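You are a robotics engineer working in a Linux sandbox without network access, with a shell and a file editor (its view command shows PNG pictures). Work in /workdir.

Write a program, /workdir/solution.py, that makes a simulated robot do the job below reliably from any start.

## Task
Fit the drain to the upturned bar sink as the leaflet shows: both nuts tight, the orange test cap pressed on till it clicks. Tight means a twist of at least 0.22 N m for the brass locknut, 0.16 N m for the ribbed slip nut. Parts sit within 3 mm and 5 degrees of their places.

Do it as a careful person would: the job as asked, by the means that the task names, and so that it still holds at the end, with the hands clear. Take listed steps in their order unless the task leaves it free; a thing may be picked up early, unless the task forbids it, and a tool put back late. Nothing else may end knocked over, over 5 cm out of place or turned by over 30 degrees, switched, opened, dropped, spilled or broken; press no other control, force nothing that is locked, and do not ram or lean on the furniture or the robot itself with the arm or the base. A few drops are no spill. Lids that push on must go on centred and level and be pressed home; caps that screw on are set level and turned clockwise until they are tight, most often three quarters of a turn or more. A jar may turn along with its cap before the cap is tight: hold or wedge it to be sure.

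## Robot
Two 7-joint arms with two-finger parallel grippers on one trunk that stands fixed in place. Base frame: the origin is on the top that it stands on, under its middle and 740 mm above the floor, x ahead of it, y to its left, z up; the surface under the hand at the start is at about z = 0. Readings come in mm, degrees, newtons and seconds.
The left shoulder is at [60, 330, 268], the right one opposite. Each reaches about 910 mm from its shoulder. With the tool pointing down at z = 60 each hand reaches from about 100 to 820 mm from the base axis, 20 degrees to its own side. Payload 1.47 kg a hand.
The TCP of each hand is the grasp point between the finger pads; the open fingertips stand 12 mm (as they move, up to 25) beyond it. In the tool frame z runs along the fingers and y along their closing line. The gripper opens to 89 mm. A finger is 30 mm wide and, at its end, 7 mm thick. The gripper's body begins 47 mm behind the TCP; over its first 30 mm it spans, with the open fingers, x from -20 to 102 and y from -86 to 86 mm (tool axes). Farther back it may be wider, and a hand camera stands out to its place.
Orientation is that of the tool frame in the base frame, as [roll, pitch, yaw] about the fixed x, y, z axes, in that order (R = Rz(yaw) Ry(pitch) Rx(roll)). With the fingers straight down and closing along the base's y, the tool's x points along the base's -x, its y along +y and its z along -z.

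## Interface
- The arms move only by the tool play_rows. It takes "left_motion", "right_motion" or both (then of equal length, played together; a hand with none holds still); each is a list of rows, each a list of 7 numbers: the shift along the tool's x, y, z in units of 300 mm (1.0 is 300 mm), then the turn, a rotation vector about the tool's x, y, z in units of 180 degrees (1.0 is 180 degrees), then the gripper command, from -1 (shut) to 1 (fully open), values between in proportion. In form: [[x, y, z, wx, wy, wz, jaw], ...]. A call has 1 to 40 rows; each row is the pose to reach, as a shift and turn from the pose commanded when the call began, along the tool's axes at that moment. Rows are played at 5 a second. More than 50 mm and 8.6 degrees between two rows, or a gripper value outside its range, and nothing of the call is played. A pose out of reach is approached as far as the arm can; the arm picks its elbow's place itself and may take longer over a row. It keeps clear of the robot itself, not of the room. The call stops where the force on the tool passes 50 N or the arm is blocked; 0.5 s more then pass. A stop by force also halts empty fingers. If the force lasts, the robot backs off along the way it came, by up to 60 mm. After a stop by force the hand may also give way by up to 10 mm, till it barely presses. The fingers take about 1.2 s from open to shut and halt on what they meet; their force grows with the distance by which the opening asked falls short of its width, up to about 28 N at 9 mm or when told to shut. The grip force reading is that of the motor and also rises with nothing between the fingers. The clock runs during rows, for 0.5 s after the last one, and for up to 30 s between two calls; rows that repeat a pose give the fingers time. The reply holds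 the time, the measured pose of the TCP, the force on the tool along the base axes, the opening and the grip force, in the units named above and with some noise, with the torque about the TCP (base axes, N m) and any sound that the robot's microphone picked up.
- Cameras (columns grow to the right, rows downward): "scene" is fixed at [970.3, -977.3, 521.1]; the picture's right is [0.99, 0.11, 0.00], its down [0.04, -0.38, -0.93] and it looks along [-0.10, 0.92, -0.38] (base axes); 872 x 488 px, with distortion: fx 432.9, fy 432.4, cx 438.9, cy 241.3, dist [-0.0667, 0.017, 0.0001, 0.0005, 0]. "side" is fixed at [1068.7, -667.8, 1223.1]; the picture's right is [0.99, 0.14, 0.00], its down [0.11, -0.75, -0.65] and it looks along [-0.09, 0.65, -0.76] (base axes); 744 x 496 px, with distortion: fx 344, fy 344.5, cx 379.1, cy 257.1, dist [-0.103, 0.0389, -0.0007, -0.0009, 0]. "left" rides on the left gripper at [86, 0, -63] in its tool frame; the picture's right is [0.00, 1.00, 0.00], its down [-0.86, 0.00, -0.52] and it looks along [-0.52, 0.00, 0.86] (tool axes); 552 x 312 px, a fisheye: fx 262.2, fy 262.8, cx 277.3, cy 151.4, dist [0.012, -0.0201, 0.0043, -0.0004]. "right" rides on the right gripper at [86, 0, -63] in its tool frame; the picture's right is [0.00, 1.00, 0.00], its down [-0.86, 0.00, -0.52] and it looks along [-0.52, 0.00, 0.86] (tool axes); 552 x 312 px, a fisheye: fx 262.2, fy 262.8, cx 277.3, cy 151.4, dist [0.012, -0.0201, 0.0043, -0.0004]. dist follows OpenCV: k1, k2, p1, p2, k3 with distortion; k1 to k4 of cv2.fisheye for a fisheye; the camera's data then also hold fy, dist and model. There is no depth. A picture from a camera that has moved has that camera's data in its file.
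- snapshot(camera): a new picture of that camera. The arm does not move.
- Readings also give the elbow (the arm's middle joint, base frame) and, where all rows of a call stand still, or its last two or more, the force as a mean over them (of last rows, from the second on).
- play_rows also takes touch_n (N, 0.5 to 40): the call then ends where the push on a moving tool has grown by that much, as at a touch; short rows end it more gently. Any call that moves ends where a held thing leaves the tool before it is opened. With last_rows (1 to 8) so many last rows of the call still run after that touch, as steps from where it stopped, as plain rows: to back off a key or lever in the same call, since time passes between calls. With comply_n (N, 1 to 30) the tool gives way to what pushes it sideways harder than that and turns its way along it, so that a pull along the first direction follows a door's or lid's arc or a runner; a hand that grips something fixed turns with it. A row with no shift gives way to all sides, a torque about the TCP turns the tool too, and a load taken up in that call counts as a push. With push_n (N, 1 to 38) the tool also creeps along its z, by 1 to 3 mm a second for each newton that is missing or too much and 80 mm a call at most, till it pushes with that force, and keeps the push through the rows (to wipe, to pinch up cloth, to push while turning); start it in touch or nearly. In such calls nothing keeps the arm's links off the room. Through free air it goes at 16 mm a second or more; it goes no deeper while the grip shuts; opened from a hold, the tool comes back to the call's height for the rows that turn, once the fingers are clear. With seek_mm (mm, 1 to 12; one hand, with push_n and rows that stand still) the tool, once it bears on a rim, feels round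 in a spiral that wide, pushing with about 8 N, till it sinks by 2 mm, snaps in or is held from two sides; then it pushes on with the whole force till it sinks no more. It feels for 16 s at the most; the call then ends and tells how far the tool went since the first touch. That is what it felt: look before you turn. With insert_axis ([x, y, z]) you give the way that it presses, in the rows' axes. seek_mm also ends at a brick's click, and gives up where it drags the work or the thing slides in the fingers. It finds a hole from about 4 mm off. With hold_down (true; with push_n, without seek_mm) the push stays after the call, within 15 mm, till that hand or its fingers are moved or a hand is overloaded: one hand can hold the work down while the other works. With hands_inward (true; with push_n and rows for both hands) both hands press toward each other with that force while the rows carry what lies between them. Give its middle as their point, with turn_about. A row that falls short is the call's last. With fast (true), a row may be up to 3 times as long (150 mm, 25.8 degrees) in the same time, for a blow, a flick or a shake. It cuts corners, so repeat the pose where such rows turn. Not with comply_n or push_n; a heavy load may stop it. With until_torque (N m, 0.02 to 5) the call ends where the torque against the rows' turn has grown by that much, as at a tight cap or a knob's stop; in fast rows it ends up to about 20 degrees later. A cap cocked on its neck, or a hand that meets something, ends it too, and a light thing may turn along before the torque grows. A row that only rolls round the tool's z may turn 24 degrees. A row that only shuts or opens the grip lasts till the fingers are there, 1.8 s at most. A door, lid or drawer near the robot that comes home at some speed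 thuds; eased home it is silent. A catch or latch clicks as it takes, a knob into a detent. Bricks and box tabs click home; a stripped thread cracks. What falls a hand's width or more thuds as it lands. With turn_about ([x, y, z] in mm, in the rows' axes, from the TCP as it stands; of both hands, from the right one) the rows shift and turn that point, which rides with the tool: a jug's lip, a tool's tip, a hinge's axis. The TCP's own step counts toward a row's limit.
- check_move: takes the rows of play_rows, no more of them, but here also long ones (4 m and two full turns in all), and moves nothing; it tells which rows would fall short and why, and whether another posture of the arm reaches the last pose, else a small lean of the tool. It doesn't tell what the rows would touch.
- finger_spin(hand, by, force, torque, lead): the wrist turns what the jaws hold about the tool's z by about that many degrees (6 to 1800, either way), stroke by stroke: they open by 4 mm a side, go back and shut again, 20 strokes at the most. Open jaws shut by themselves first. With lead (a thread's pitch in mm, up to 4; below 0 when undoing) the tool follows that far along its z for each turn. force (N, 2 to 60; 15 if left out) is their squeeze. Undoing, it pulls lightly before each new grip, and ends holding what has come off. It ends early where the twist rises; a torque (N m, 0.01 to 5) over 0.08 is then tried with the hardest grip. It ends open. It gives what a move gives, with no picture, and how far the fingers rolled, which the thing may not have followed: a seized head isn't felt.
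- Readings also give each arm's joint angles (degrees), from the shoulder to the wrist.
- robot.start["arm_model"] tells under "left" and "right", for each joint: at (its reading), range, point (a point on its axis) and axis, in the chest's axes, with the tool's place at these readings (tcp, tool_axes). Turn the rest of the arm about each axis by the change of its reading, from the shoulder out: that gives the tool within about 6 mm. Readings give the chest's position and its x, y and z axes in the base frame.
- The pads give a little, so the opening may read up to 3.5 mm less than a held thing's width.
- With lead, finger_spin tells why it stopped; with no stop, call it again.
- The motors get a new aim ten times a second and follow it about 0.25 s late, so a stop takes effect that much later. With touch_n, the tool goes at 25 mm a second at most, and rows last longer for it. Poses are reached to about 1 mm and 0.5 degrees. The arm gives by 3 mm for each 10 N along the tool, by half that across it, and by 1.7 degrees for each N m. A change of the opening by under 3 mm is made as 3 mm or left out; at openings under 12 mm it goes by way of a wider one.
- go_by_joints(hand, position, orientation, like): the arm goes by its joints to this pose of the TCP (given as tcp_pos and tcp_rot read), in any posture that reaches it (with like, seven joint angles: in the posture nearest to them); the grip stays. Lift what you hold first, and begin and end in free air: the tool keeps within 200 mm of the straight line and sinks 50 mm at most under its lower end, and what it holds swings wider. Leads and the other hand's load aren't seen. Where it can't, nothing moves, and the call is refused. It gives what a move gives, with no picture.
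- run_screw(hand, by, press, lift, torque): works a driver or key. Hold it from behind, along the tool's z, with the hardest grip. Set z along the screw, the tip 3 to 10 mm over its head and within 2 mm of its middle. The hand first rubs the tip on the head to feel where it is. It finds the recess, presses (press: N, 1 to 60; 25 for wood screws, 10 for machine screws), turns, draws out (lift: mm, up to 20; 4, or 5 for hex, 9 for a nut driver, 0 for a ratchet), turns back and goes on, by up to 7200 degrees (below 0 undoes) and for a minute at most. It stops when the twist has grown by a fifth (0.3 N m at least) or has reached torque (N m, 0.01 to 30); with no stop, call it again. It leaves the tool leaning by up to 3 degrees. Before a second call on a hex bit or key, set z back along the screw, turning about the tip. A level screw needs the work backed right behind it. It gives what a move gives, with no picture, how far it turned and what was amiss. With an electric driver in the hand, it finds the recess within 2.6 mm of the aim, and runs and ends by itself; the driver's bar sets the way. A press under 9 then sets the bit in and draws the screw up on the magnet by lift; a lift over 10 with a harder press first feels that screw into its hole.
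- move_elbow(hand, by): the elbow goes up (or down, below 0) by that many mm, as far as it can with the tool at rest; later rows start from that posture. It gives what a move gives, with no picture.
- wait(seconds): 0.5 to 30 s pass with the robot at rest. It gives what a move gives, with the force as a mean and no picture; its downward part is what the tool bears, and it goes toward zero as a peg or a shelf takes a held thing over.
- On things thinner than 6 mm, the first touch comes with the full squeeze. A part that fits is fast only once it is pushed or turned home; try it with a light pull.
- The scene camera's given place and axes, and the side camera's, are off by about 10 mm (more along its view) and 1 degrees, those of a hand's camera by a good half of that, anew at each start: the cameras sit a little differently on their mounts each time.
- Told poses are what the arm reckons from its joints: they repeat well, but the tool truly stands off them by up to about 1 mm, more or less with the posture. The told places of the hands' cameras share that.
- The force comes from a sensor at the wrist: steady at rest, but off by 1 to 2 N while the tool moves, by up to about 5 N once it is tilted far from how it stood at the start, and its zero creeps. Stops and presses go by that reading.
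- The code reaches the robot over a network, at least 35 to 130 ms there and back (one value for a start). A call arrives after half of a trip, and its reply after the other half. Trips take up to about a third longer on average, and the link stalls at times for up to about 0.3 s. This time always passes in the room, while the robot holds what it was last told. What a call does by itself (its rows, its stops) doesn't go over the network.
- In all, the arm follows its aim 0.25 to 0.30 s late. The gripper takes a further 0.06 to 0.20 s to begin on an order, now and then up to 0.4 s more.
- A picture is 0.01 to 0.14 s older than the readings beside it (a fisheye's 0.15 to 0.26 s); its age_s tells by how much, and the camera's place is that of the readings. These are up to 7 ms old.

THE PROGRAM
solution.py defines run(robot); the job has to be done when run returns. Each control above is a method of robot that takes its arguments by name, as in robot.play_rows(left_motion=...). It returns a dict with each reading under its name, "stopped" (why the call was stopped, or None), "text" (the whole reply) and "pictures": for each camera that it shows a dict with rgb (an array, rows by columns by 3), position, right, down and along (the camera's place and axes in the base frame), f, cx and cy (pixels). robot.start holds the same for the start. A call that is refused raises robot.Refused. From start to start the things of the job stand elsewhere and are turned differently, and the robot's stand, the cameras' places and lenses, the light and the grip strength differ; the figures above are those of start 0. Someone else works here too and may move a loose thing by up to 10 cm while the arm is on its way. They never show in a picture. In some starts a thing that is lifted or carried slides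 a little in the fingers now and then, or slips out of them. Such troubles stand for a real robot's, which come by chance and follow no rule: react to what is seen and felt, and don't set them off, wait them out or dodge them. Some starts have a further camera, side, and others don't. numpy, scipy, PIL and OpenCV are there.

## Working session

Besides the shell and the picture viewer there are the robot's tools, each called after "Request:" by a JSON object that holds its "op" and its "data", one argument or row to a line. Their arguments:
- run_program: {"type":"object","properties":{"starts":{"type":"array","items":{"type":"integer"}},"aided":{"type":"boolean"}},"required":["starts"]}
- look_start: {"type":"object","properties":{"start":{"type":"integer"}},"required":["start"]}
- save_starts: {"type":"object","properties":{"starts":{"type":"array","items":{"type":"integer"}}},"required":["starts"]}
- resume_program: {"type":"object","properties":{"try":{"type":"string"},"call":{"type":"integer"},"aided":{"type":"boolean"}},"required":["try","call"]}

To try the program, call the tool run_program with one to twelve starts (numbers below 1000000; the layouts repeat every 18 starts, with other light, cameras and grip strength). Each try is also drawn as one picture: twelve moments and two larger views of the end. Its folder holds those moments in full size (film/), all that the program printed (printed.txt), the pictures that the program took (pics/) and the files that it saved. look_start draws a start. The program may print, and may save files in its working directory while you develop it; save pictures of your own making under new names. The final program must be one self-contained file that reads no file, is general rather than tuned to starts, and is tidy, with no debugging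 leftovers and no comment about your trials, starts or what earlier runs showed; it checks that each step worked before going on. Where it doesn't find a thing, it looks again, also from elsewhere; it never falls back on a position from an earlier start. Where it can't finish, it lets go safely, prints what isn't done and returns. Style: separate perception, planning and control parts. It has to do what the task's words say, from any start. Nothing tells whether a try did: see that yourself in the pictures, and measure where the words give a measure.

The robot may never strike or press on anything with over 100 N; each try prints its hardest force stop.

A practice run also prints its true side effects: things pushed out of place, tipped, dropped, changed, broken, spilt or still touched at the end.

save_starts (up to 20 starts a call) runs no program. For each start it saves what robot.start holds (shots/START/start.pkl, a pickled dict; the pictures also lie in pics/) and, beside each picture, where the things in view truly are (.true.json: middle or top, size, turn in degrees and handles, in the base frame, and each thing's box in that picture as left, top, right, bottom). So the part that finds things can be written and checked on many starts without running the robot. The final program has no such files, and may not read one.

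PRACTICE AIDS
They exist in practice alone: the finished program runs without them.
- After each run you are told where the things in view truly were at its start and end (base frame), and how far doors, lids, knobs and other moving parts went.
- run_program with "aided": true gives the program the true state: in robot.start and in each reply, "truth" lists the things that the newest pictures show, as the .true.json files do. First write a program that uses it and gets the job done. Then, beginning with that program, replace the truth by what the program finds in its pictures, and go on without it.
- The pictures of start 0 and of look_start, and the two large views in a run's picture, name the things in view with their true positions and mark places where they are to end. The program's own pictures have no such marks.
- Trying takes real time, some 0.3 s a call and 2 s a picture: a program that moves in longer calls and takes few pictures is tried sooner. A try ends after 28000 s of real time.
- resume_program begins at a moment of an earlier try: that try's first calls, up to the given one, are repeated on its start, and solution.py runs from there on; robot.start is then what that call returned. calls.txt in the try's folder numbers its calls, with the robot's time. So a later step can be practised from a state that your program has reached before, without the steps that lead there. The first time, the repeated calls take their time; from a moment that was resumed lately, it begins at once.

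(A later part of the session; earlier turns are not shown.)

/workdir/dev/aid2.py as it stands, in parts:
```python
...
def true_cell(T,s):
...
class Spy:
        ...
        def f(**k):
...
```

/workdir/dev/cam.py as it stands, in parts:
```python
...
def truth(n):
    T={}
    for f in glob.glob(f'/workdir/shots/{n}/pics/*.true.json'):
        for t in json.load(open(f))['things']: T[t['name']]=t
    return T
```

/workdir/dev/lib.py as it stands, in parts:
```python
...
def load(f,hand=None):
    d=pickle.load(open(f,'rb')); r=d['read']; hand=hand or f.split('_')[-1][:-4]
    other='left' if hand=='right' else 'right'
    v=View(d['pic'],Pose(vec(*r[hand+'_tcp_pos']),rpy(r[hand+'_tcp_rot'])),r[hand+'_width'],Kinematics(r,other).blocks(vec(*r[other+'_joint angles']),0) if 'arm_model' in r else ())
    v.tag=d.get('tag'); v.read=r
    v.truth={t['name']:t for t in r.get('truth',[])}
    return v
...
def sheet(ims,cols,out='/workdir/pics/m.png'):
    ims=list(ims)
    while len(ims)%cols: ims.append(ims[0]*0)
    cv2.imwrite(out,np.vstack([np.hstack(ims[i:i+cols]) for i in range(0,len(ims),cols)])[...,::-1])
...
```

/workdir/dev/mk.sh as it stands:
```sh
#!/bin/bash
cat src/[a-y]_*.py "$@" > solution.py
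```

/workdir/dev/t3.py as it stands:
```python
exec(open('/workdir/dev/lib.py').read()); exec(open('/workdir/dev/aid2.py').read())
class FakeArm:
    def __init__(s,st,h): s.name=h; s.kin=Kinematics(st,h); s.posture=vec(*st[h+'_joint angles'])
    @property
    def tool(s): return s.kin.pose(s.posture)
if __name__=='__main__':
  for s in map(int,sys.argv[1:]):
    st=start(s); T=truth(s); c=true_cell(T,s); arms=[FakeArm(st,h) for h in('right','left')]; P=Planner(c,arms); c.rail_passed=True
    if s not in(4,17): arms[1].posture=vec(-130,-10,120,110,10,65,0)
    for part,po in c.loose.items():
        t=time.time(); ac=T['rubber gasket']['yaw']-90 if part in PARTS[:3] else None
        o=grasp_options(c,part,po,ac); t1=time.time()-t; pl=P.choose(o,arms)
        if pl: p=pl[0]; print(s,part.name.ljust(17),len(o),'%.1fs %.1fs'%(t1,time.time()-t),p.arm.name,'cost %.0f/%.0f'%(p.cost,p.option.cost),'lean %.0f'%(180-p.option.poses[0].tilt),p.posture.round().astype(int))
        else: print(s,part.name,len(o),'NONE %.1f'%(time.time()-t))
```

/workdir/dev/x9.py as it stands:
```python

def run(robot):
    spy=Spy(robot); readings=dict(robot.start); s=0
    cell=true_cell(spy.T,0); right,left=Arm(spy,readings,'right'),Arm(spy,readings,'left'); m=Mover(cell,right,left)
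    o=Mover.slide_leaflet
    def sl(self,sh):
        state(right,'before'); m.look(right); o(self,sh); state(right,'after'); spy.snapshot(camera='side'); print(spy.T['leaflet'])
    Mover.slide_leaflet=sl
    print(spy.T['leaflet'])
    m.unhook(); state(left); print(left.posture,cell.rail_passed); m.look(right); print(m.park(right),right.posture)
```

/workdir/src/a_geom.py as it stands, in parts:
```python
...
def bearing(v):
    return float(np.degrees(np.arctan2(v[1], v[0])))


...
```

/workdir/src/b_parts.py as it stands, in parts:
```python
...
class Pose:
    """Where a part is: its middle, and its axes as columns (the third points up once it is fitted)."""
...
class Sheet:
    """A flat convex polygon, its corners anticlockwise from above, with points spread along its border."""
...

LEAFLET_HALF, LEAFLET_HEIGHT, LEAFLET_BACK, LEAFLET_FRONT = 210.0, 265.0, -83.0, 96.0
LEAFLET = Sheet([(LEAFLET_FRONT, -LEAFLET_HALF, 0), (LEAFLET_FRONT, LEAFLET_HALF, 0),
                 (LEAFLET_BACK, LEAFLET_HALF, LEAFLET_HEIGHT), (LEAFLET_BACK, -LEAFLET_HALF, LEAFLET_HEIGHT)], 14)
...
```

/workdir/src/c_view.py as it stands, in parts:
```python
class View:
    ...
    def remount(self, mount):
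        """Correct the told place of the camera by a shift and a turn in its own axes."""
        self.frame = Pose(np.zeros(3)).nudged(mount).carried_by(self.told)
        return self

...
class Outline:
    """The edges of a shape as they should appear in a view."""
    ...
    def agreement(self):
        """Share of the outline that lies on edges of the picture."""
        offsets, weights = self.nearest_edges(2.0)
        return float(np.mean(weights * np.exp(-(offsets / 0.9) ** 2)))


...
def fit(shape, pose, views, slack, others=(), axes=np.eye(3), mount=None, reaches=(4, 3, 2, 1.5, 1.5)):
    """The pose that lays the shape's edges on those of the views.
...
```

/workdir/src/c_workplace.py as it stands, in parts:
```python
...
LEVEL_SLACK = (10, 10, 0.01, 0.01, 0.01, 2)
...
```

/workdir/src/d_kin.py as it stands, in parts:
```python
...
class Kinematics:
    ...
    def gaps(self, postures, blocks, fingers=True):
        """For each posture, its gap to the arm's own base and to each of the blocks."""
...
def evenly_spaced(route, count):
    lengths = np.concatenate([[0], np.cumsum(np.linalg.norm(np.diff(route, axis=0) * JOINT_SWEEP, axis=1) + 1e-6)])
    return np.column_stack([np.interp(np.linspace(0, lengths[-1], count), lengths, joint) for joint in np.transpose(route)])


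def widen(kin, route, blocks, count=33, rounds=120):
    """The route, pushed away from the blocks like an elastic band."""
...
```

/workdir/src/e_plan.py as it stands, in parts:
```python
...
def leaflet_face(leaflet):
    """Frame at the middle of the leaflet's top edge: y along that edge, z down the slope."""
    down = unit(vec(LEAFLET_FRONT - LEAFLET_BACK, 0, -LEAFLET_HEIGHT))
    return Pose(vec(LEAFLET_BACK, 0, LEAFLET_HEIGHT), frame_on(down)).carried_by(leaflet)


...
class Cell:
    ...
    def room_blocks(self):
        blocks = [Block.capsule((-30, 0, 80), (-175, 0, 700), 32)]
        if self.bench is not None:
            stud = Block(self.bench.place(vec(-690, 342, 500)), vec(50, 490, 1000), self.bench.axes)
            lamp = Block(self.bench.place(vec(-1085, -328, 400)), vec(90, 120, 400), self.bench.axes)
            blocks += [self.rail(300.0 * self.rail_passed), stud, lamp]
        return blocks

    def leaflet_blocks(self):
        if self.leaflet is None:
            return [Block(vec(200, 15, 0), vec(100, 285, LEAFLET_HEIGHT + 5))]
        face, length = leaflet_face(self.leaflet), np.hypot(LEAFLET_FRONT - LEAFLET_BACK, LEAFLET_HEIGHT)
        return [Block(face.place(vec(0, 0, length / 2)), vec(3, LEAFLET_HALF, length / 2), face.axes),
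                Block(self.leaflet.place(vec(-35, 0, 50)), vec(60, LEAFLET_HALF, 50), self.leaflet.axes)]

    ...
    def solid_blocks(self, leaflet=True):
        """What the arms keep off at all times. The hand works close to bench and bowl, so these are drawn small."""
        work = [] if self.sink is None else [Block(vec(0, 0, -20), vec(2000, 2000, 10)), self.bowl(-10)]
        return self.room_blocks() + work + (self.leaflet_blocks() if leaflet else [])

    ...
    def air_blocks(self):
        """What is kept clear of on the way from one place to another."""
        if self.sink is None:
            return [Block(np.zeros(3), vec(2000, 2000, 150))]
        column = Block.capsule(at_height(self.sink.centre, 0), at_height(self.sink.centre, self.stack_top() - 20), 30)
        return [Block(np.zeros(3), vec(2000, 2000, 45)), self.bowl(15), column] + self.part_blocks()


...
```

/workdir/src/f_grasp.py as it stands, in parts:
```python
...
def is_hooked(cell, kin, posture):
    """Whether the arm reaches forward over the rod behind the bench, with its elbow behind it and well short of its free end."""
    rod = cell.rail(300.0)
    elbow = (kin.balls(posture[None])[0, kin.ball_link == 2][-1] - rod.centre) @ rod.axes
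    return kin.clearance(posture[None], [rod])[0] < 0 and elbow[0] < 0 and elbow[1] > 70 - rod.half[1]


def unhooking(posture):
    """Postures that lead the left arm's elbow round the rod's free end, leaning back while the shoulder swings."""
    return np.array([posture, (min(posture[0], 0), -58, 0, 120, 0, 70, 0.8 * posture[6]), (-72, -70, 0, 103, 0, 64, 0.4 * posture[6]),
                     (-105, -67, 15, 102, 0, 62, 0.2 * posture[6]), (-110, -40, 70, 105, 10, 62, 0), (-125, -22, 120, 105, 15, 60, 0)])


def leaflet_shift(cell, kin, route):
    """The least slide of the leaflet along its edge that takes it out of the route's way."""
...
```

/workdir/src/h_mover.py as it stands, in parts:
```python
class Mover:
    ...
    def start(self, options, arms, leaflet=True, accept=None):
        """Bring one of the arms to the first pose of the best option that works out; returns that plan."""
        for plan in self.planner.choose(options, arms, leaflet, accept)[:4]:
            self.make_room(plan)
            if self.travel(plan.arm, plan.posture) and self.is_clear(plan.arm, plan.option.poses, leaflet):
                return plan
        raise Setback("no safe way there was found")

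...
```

Request:
{"op": "run_program", "data": {
  "starts": [1],
  "aided": true
}}

```text
start 1: the program crashed; ended at 13 s after 5 calls; force stops 0; side effects: none; picture: runs/022_start1/film.png
truly, at the start (base frame, mm): upturned bar sink middle [479.0, 4.0, 70.0], turned -168.0 degrees; rubber gasket middle [583.0, -278.0, 23.0], turned 88.0 degrees; friction ring middle [500.0, -344.0, 22.0], turned 88.0 degrees; tailpiece washer middle [584.0, 227.0, 8.0], turned -32.0 degrees; flanged tailpiece middle [318.0, 363.0, 17.0], turned 88.0 degrees; brass locknut middle [423.0, -271.0, 27.0], turned 88.0 degrees; ribbed slip nut middle [610.0, 446.0, 9.0], turned 179.0 degrees; test cap middle [543.0, 315.0, 19.0], turned 102.0 degrees; leaflet middle [190.0, 51.0, 133.0], turned 88.0 degrees; pipe board middle [467.0, 308.0, 15.0], turned 96.0 degrees
truly, at the end (base frame, mm): upturned bar sink middle [479.0, 4.0, 70.0], turned -168.0 degrees; rubber gasket middle [583.0, -278.0, 23.0], turned 88.0 degrees; friction ring middle [500.0, -344.0, 22.0], turned 88.0 degrees; tailpiece washer middle [584.0, 227.0, 8.0], turned -32.0 degrees; flanged tailpiece middle [318.0, 363.0, 17.0], turned 88.0 degrees; brass locknut middle [423.0, -271.0, 27.0], turned 88.0 degrees; ribbed slip nut middle [610.0, 446.0, 9.0], turned 179.0 degrees; test cap middle [543.0, 315.0, 19.0], turned 102.0 degrees; leaflet middle [191.0, 52.0, 133.0], turned 88.0 degrees; pipe board middle [467.0, 308.0, 15.0], turned 96.0 degrees
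{'name': 'leaflet', 'centre': [190.0, 51.0, 133.0], 'size': [420.0, 193.0, 265.0], 'yaw': 88.0, 'tilt': 0, 'foot_top_z': [0.0, 265.0]}
Traceback (most recent call last):
  File "solution.py", line 1523, in run
    m.unhook(); state(left); print(left.posture,cell.rail_passed); m.look(right); print(m.park(right),right.posture)
    ~~~~~~~~^^
  File "solution.py", line 1453, in unhook
    self.pinch_leaflet(shift)
    ~~~~~~~~~~~~~~~~~~^^^^^^^
  File "solution.py", line 1472, in pinch_leaflet
    raise Setback("the fingers did not get round the leaflet's edge")
<run_path>.Setback: the fingers did not get round the leaflet's edge
```

```bash
cd /workdir; cat runs/022_start1/calls.txt | cut -c1-300; ls runs/022_start1/film runs/022_start1/pics
```

```text
1 2.9 s go_by_joints
2 5.0 s go_by_joints
3 6.7 s play_rows
4 11.0 s play_rows
5 12.5 s play_rows
runs/022_start1/film:
00_0s.png
01_0s.png
02_7s.png
03_7s.png
04_7s.png
05_7s.png
06_12s.png
07_12s.png
08_12s.png
09_12s.png
10_13s.png
11_13s.png

runs/022_start1/pics:
000_left.json
000_left.png
000_right.json
000_right.png
000_scene.json
000_scene.png
000_side.json
000_side.png
```

View /workdir/runs/022_start1/film.png

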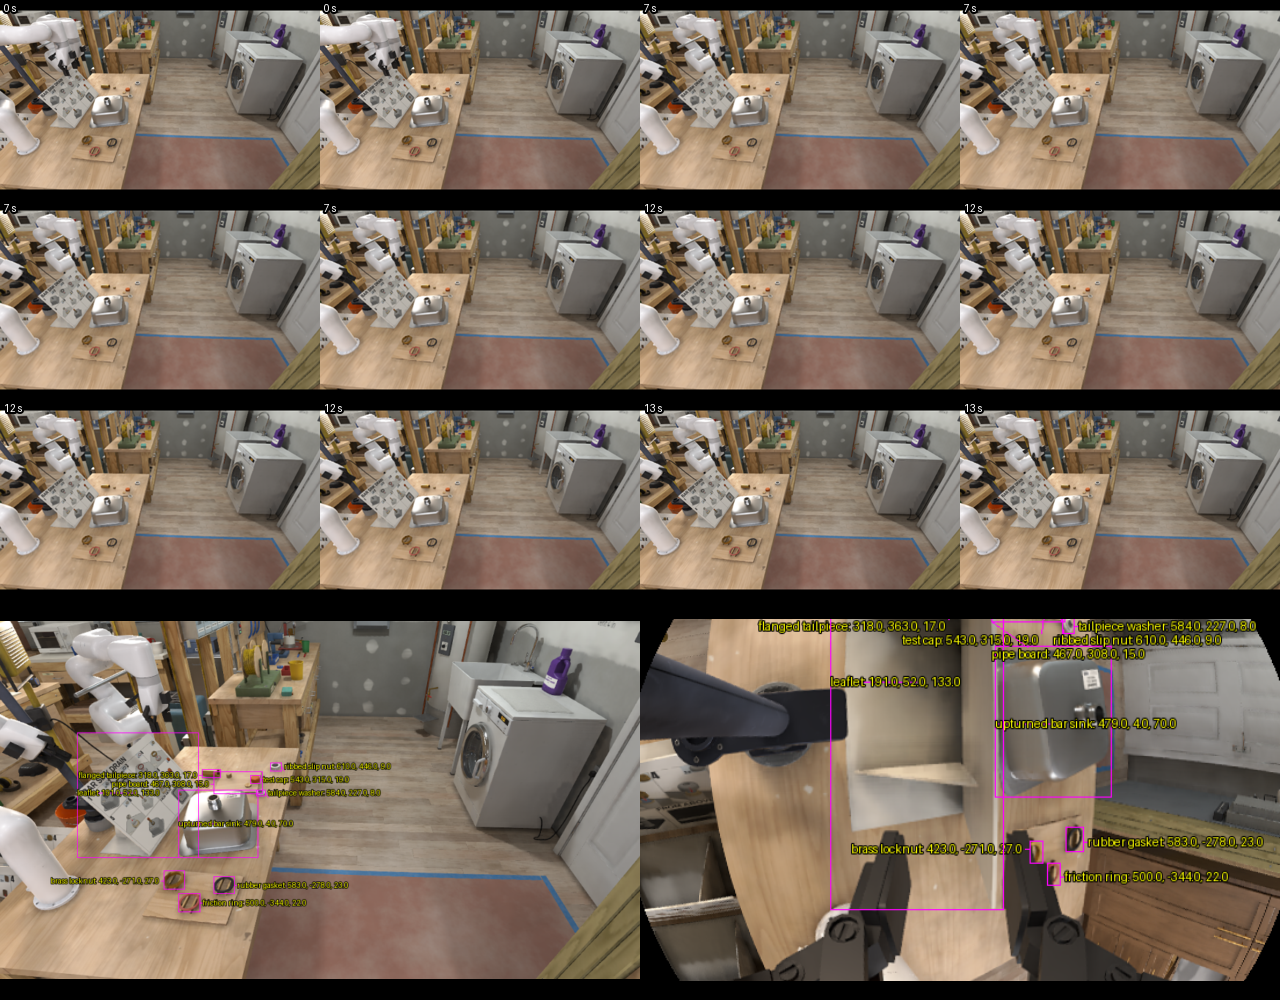

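```bash
cd /workdir; cat > /tmp/a.py <<'E'
exec(open('/workdir/dev/lib.py').read()); exec(open('/workdir/dev/aid2.py').read())
ims=[]
for s in (1,2,10):
    mount,sink,lf,bn=pickle.load(open(f'/tmp/cal{s}.pkl','rb')); c=true_cell(truth(s),s)
    V=[load(f'runs/021_start{s}/p_00{i}_right.pkl').remount(mount) for i in range(1,7)]
    print(s,lf.centre,c.leaflet.centre)
    if s==1:
      for v in V:
        im=v.image.astype(np.uint8).copy()
        for q in Outline(LEAFLET,c.leaflet,v).pixels: cv2.circle(im,tuple(int(round(x*4)) for x in q),3,(0,255,0),-1,cv2.LINE_AA,2)
        ims.append(im)
sheet(ims,3)
c=true_cell(truth(1),1); print(leaflet_face(c.leaflet)); 
E
python /tmp/a.py
```

```text
1 [191.1  46.8   0. ] [190.  51.   0.]
2 [197.6  25.8  -0. ] [197.  28.   0.]
10 [170.5 -30.6   0. ] [170. -30.   0.]
Pose(centre=array([107.1,  53.9, 265. ]), axes=array([[-0.8,  0. ,  0.6],
       [ 0. ,  1. , -0. ],
       [-0.6,  0. , -0.8]]))
```

View /workdir/pics/m.png

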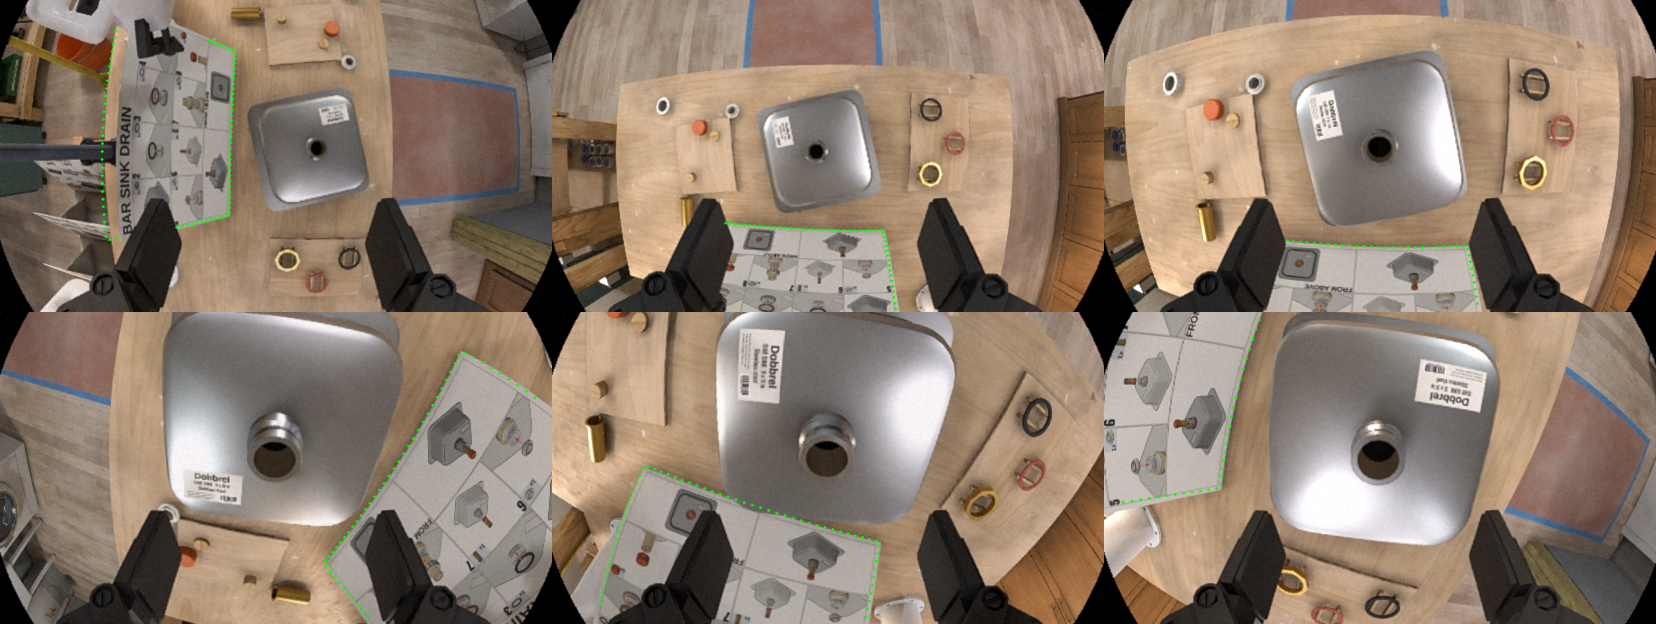

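```bash
cd /workdir; cat > /tmp/a.py <<'E'
exec(open('/workdir/dev/lib.py').read()); exec(open('/workdir/dev/aid2.py').read())
for s in (1,2,4,5,7,10,11,12,13,15,16,17):
    mount,sink,lf,bn=pickle.load(open(f'/tmp/cal{s}.pkl','rb')); c=true_cell(truth(s),s)
    V=[load(f'runs/021_start{s}/p_00{i}_right.pkl').remount(mount) for i in range(1,7)]
    res=[]
    for b in range(-70,-44,1):
        sh=Sheet([(96,-210,0),(96,210,0),(b,210,265),(b,-210,265)],14)
        res.append((np.mean([Outline(sh,c.leaflet,v).agreement() for v in V[:1]]),b))
    b=max(res)[1]; sh=Sheet([(96,-210,0),(96,210,0),(-57,210,265),(-57,-210,265)],14); p=fit(sh,lf,V,LEVEL_SLACK)
    print(s,max(res),p.centre-c.leaflet.centre,bearing(p.axes[:,0])-bearing(c.leaflet.axes[:,0]))
E
python /tmp/a.py
```

```text
1 (np.float64(0.6476848733525163), -52) [ 0.7 -1.9  0. ] 0.3100207189006112
2 (np.float64(0.7502877378612769), -53) [-0.6  2.2  0. ] 0.12248924782344887
4 (np.float64(0.8182225436529413), -53) [-0.9  0.2  0. ] -0.3040268031543931
5 (np.float64(0.6279995425344254), -51) [0.4 0.6 0. ] 0.30680407913241114
7 (np.float64(0.7856736142371911), -53) [-0.6  1.9  0. ] 0.23090997203705577
10 (np.float64(0.5968751654396073), -53) [0.3 2.  0. ] 0.28641881467637864
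11 (np.float64(0.5190221919937371), -52) [1.5 0.4 0. ] 0.1456401790569828
12 (np.float64(0.5444001308344071), -53) [ 0.6 -1.   0. ] 0.1605523312608852
13 (np.float64(0.524262944600758), -52) [ 0.3 -2.2  0. ] 0.44795123634942113
15 (np.float64(0.6552010405915445), -54) [-1.  -0.7  0. ] -0.13289810653705292
16 (np.float64(0.7346885797469744), -53) [-0.3 -0.3  0. ] -0.3168869338379583
17 (np.float64(0.471240868365077), -61) [ 1.5 -0.2  0. ] -0.30114751361809056
```

```bash
cd /workdir; sed -i 's/210.0, 265.0, -83.0, 96.0/210.0, 265.0, -53.0, 96.0/' src/b_parts.py; cat > /tmp/a.py <<'E'
exec(open('/workdir/dev/t3.py').read().split("if __name__")[0])
for s in range(18):
    st=start(s); T=truth(s); c=true_cell(T,s); L=FakeArm(st,'left'); R=FakeArm(st,'right'); k=L.kin
    if is_hooked(c,k,L.posture):
        sh=leaflet_shift(c,k,unhooking(L.posture)); g=k.gaps(evenly_spaced(unhooking(L.posture),80),c.leaflet_blocks())[:,:-1].min()
        print(s,'shift %.0f gap now %.0f'%(np.linalg.norm(sh),g))
E
python /tmp/a.py; dev/mk.sh dev/aid2.py dev/x9.py
```

```text
0 shift 0 gap now 21
1 shift 80 gap now -27
2 shift 60 gap now -14
3 shift 20 gap now 3
5 shift 60 gap now -14
6 shift 20 gap now 1
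8 shift 10 gap now 10
9 shift 0 gap now 28
10 shift 10 gap now 9
11 shift 20 gap now 3
12 shift 80 gap now -32
13 shift 100 gap now -32
14 shift 70 gap now -23
15 shift 20 gap now -3
16 shift 20 gap now -1
```

Request:
{"op": "run_program", "data": {
  "starts": [1],
  "aided": true
}}

```text
start 1: the program ran to its end; ended at 51 s after 35 calls; force stops 0; side effects: none; picture: runs/023_start1/film.png
truly, at the start (base frame, mm): upturned bar sink middle [479.0, 4.0, 70.0], turned -168.0 degrees; rubber gasket middle [583.0, -278.0, 23.0], turned 88.0 degrees; friction ring middle [500.0, -344.0, 22.0], turned 88.0 degrees; tailpiece washer middle [584.0, 227.0, 8.0], turned -32.0 degrees; flanged tailpiece middle [318.0, 363.0, 17.0], turned 88.0 degrees; brass locknut middle [423.0, -271.0, 27.0], turned 88.0 degrees; ribbed slip nut middle [610.0, 446.0, 9.0], turned 179.0 degrees; test cap middle [543.0, 315.0, 19.0], turned 102.0 degrees; leaflet middle [190.0, 51.0, 133.0], turned 88.0 degrees; pipe board middle [467.0, 308.0, 15.0], turned 96.0 degrees
truly, at the end (base frame, mm): upturned bar sink middle [479.0, 4.0, 70.0], turned -168.0 degrees; rubber gasket middle [583.0, -278.0, 23.0], turned 88.0 degrees; friction ring middle [500.0, -344.0, 22.0], turned 88.0 degrees; tailpiece washer middle [584.0, 227.0, 8.0], turned -32.0 degrees; flanged tailpiece middle [318.0, 363.0, 17.0], turned 88.0 degrees; brass locknut middle [423.0, -271.0, 27.0], turned 88.0 degrees; ribbed slip nut middle [610.0, 446.0, 9.0], turned 179.0 degrees; test cap middle [543.0, 315.0, 19.0], turned 102.0 degrees; pipe board middle [467.0, 308.0, 15.0], turned 96.0 degrees; ring board middle [501.0, -309.0, 11.0], turned 88.0 degrees
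{'name': 'leaflet', 'centre': [190.0, 51.0, 133.0], 'size': [420.0, 193.0, 265.0], 'yaw': 88.0, 'tilt': 0, 'foot_top_z': [0.0, 265.0]}
before 11.1 [130.4 -46.7 270. ] [150.6   0.2  88.1] F [-0.8  0.5 -0.1] T [-0.06, -0.1, 0.04] w 2.9 25.8
after 15.2 [ 127.8 -126.8  270.4] [150.7   0.6  88.1] F [-0.1  0.5 -0.4] T [-0.31, -0.02, 0.02] w 3.2 25.7
{'name': 'leaflet', 'centre': [187.0, -29.0, 133.0], 'size': [420.0, 193.0, 265.0], 'yaw': 89.0, 'tilt': 0, 'foot_top_z': [0.0, 267.0]}
   text go_by_joints 25.7 ['the left upper arm leant on something, up to 9 N']
   text go_by_joints 26.8 ['the left upper arm leant on something, up to 4 N']
before 36.3 [ 127.9 -126.8  270.7] [150.5  -0.4  87.8] F [-0.1 -0.4  0. ] T [0.33, -0.15, -0.1] w 3.2 25.3
after 40.4 [131.1 -47.2 269.8] [150.5  -0.3  87.8] F [ 0.  -0.5 -0.4] T [0.28, -0.17, -0.06] w 3.2 26.1
{'name': 'leaflet', 'centre': [193.0, 50.0, 133.0], 'size': [420.0, 193.0, 265.0], 'yaw': 87.0, 'tilt': 0, 'foot_top_z': [0.0, 266.0]}
 43.5 [605.3 331.6 212.7] [-174.5   -5.     9.3] F [ 0.2 -0.1  0. ] T [0.02, 0.03, 0.0] w 88.7 0.0
[-122.2  -24.2  115.9  104.9   18.1   60.6   -2.2] True
True [ 41.3  -0.1 -71.3 105.1   0.2  74.9  -0.1]
```

```bash
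cd /workdir; cat runs/023_start1/calls.txt | sed -n 8,30p | tr '\n' ';'; ls runs/023_start1/film; cat > /tmp/a.py <<'E'
exec(open('/workdir/dev/t3.py').read().split("if __name__")[0])
s=1; st=start(s); T=truth(s); c=true_cell(T,s); L=FakeArm(st,'left'); k=L.kin
sh=leaflet_shift(c,k,unhooking(L.posture)); c.leaflet=Pose(c.leaflet.centre+sh,c.leaflet.axes)
B=c.solid_blocks()+c.air_blocks()
r=widen(k,unhooking(L.posture),B)[2::2]
G=k.gaps(r,c.room_blocks()+c.leaflet_blocks())
for q,g in zip(r,G): print(q.round().astype(int),g.round().astype(int))
E
python /tmp/a.py; python - <<'E'
import cv2,glob,numpy as np
fs=sorted(glob.glob('/workdir/runs/023_start1/film/*.png'))[3:9]
ims=[cv2.putText(cv2.resize(cv2.imread(f)[:260,:300],None,fx=1.8,fy=1.8,interpolation=cv2.INTER_CUBIC),f[-10:],(5,20),0,0.6,(0,255,255),2) for f in fs]
cv2.imwrite('/workdir/pics/m.png',np.vstack([np.hstack(ims[:3]),np.hstack(ims[3:])]))
E
```

```text
8 15.3 s snapshot;9 17.7 s go_by_joints;10 18.8 s go_by_joints;11 20.1 s go_by_joints;12 21.2 s go_by_joints;13 22.3 s go_by_joints;14 23.5 s go_by_joints;15 24.6 s go_by_joints;16 25.7 s go_by_joints;17 26.8 s go_by_joints;18 28.1 s go_by_joints;19 29.4 s go_by_joints;20 30.6 s go_by_joints;21 31.8 s go_by_joints;22 33.0 s go_by_joints;23 34.2 s go_by_joints;24 36.3 s go_by_joints;25 37.5 s wait;26 37.6 s snapshot;27 40.4 s play_rows;28 40.6 s snapshot;29 42.0 s play_rows;30 43.5 s play_rows;00_0s.png
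01_5s.png
02_11s.png
03_11s.png
04_18s.png
05_23s.png
06_29s.png
07_36s.png
08_42s.png
09_42s.png
10_48s.png
11_51s.png
[   8  -52    8  130    6   85 -140] [100  57  70 100  62 100 100]
[  -5  -57    6  124    5   80 -126] [100  71 100 100  48 100 100]
[ -18  -61    4  119    4   76 -113] [100  78 100 100  37 100 100]
[ -31  -64    4  115    3   72 -100] [100  78 100 100  34 100 100]
[-45 -68   5 112   3  69 -87] [ 72  61 100 100  33 100 100]
[-59 -71   6 110   3  67 -77] [ 34  32 100 100  20 100 100]
[-73 -72   7 110   3  66 -70] [ 29  22  88 100  11 100 100]
[-88 -73   8 108   3  65 -63] [ 35  25  66 100  20 100 100]
[-100  -72   15  106    4   64  -54] [ 92  37  90 100  28 100 100]
[-107  -64   28  105    5   63  -45] [100  41 100 100  37 100 100]
[-110  -56   42  105    6   63  -36] [100  62 100 100  54 100 100]
[-113  -48   57  104    8   62  -28] [100  75 100 100  67 100 100]
[-115  -42   73  105   10   61  -20] [100  68 100 100  80 100 100]
[-118  -35   89  105   11   61  -13] [100  62 100 100  92 100 100]
[-122  -29  105  105   13   60   -7] [100  55 100 100 100 100 100]
[-125  -22  120  105   15   60    0] [100  46 100 100 100 100 100]
```

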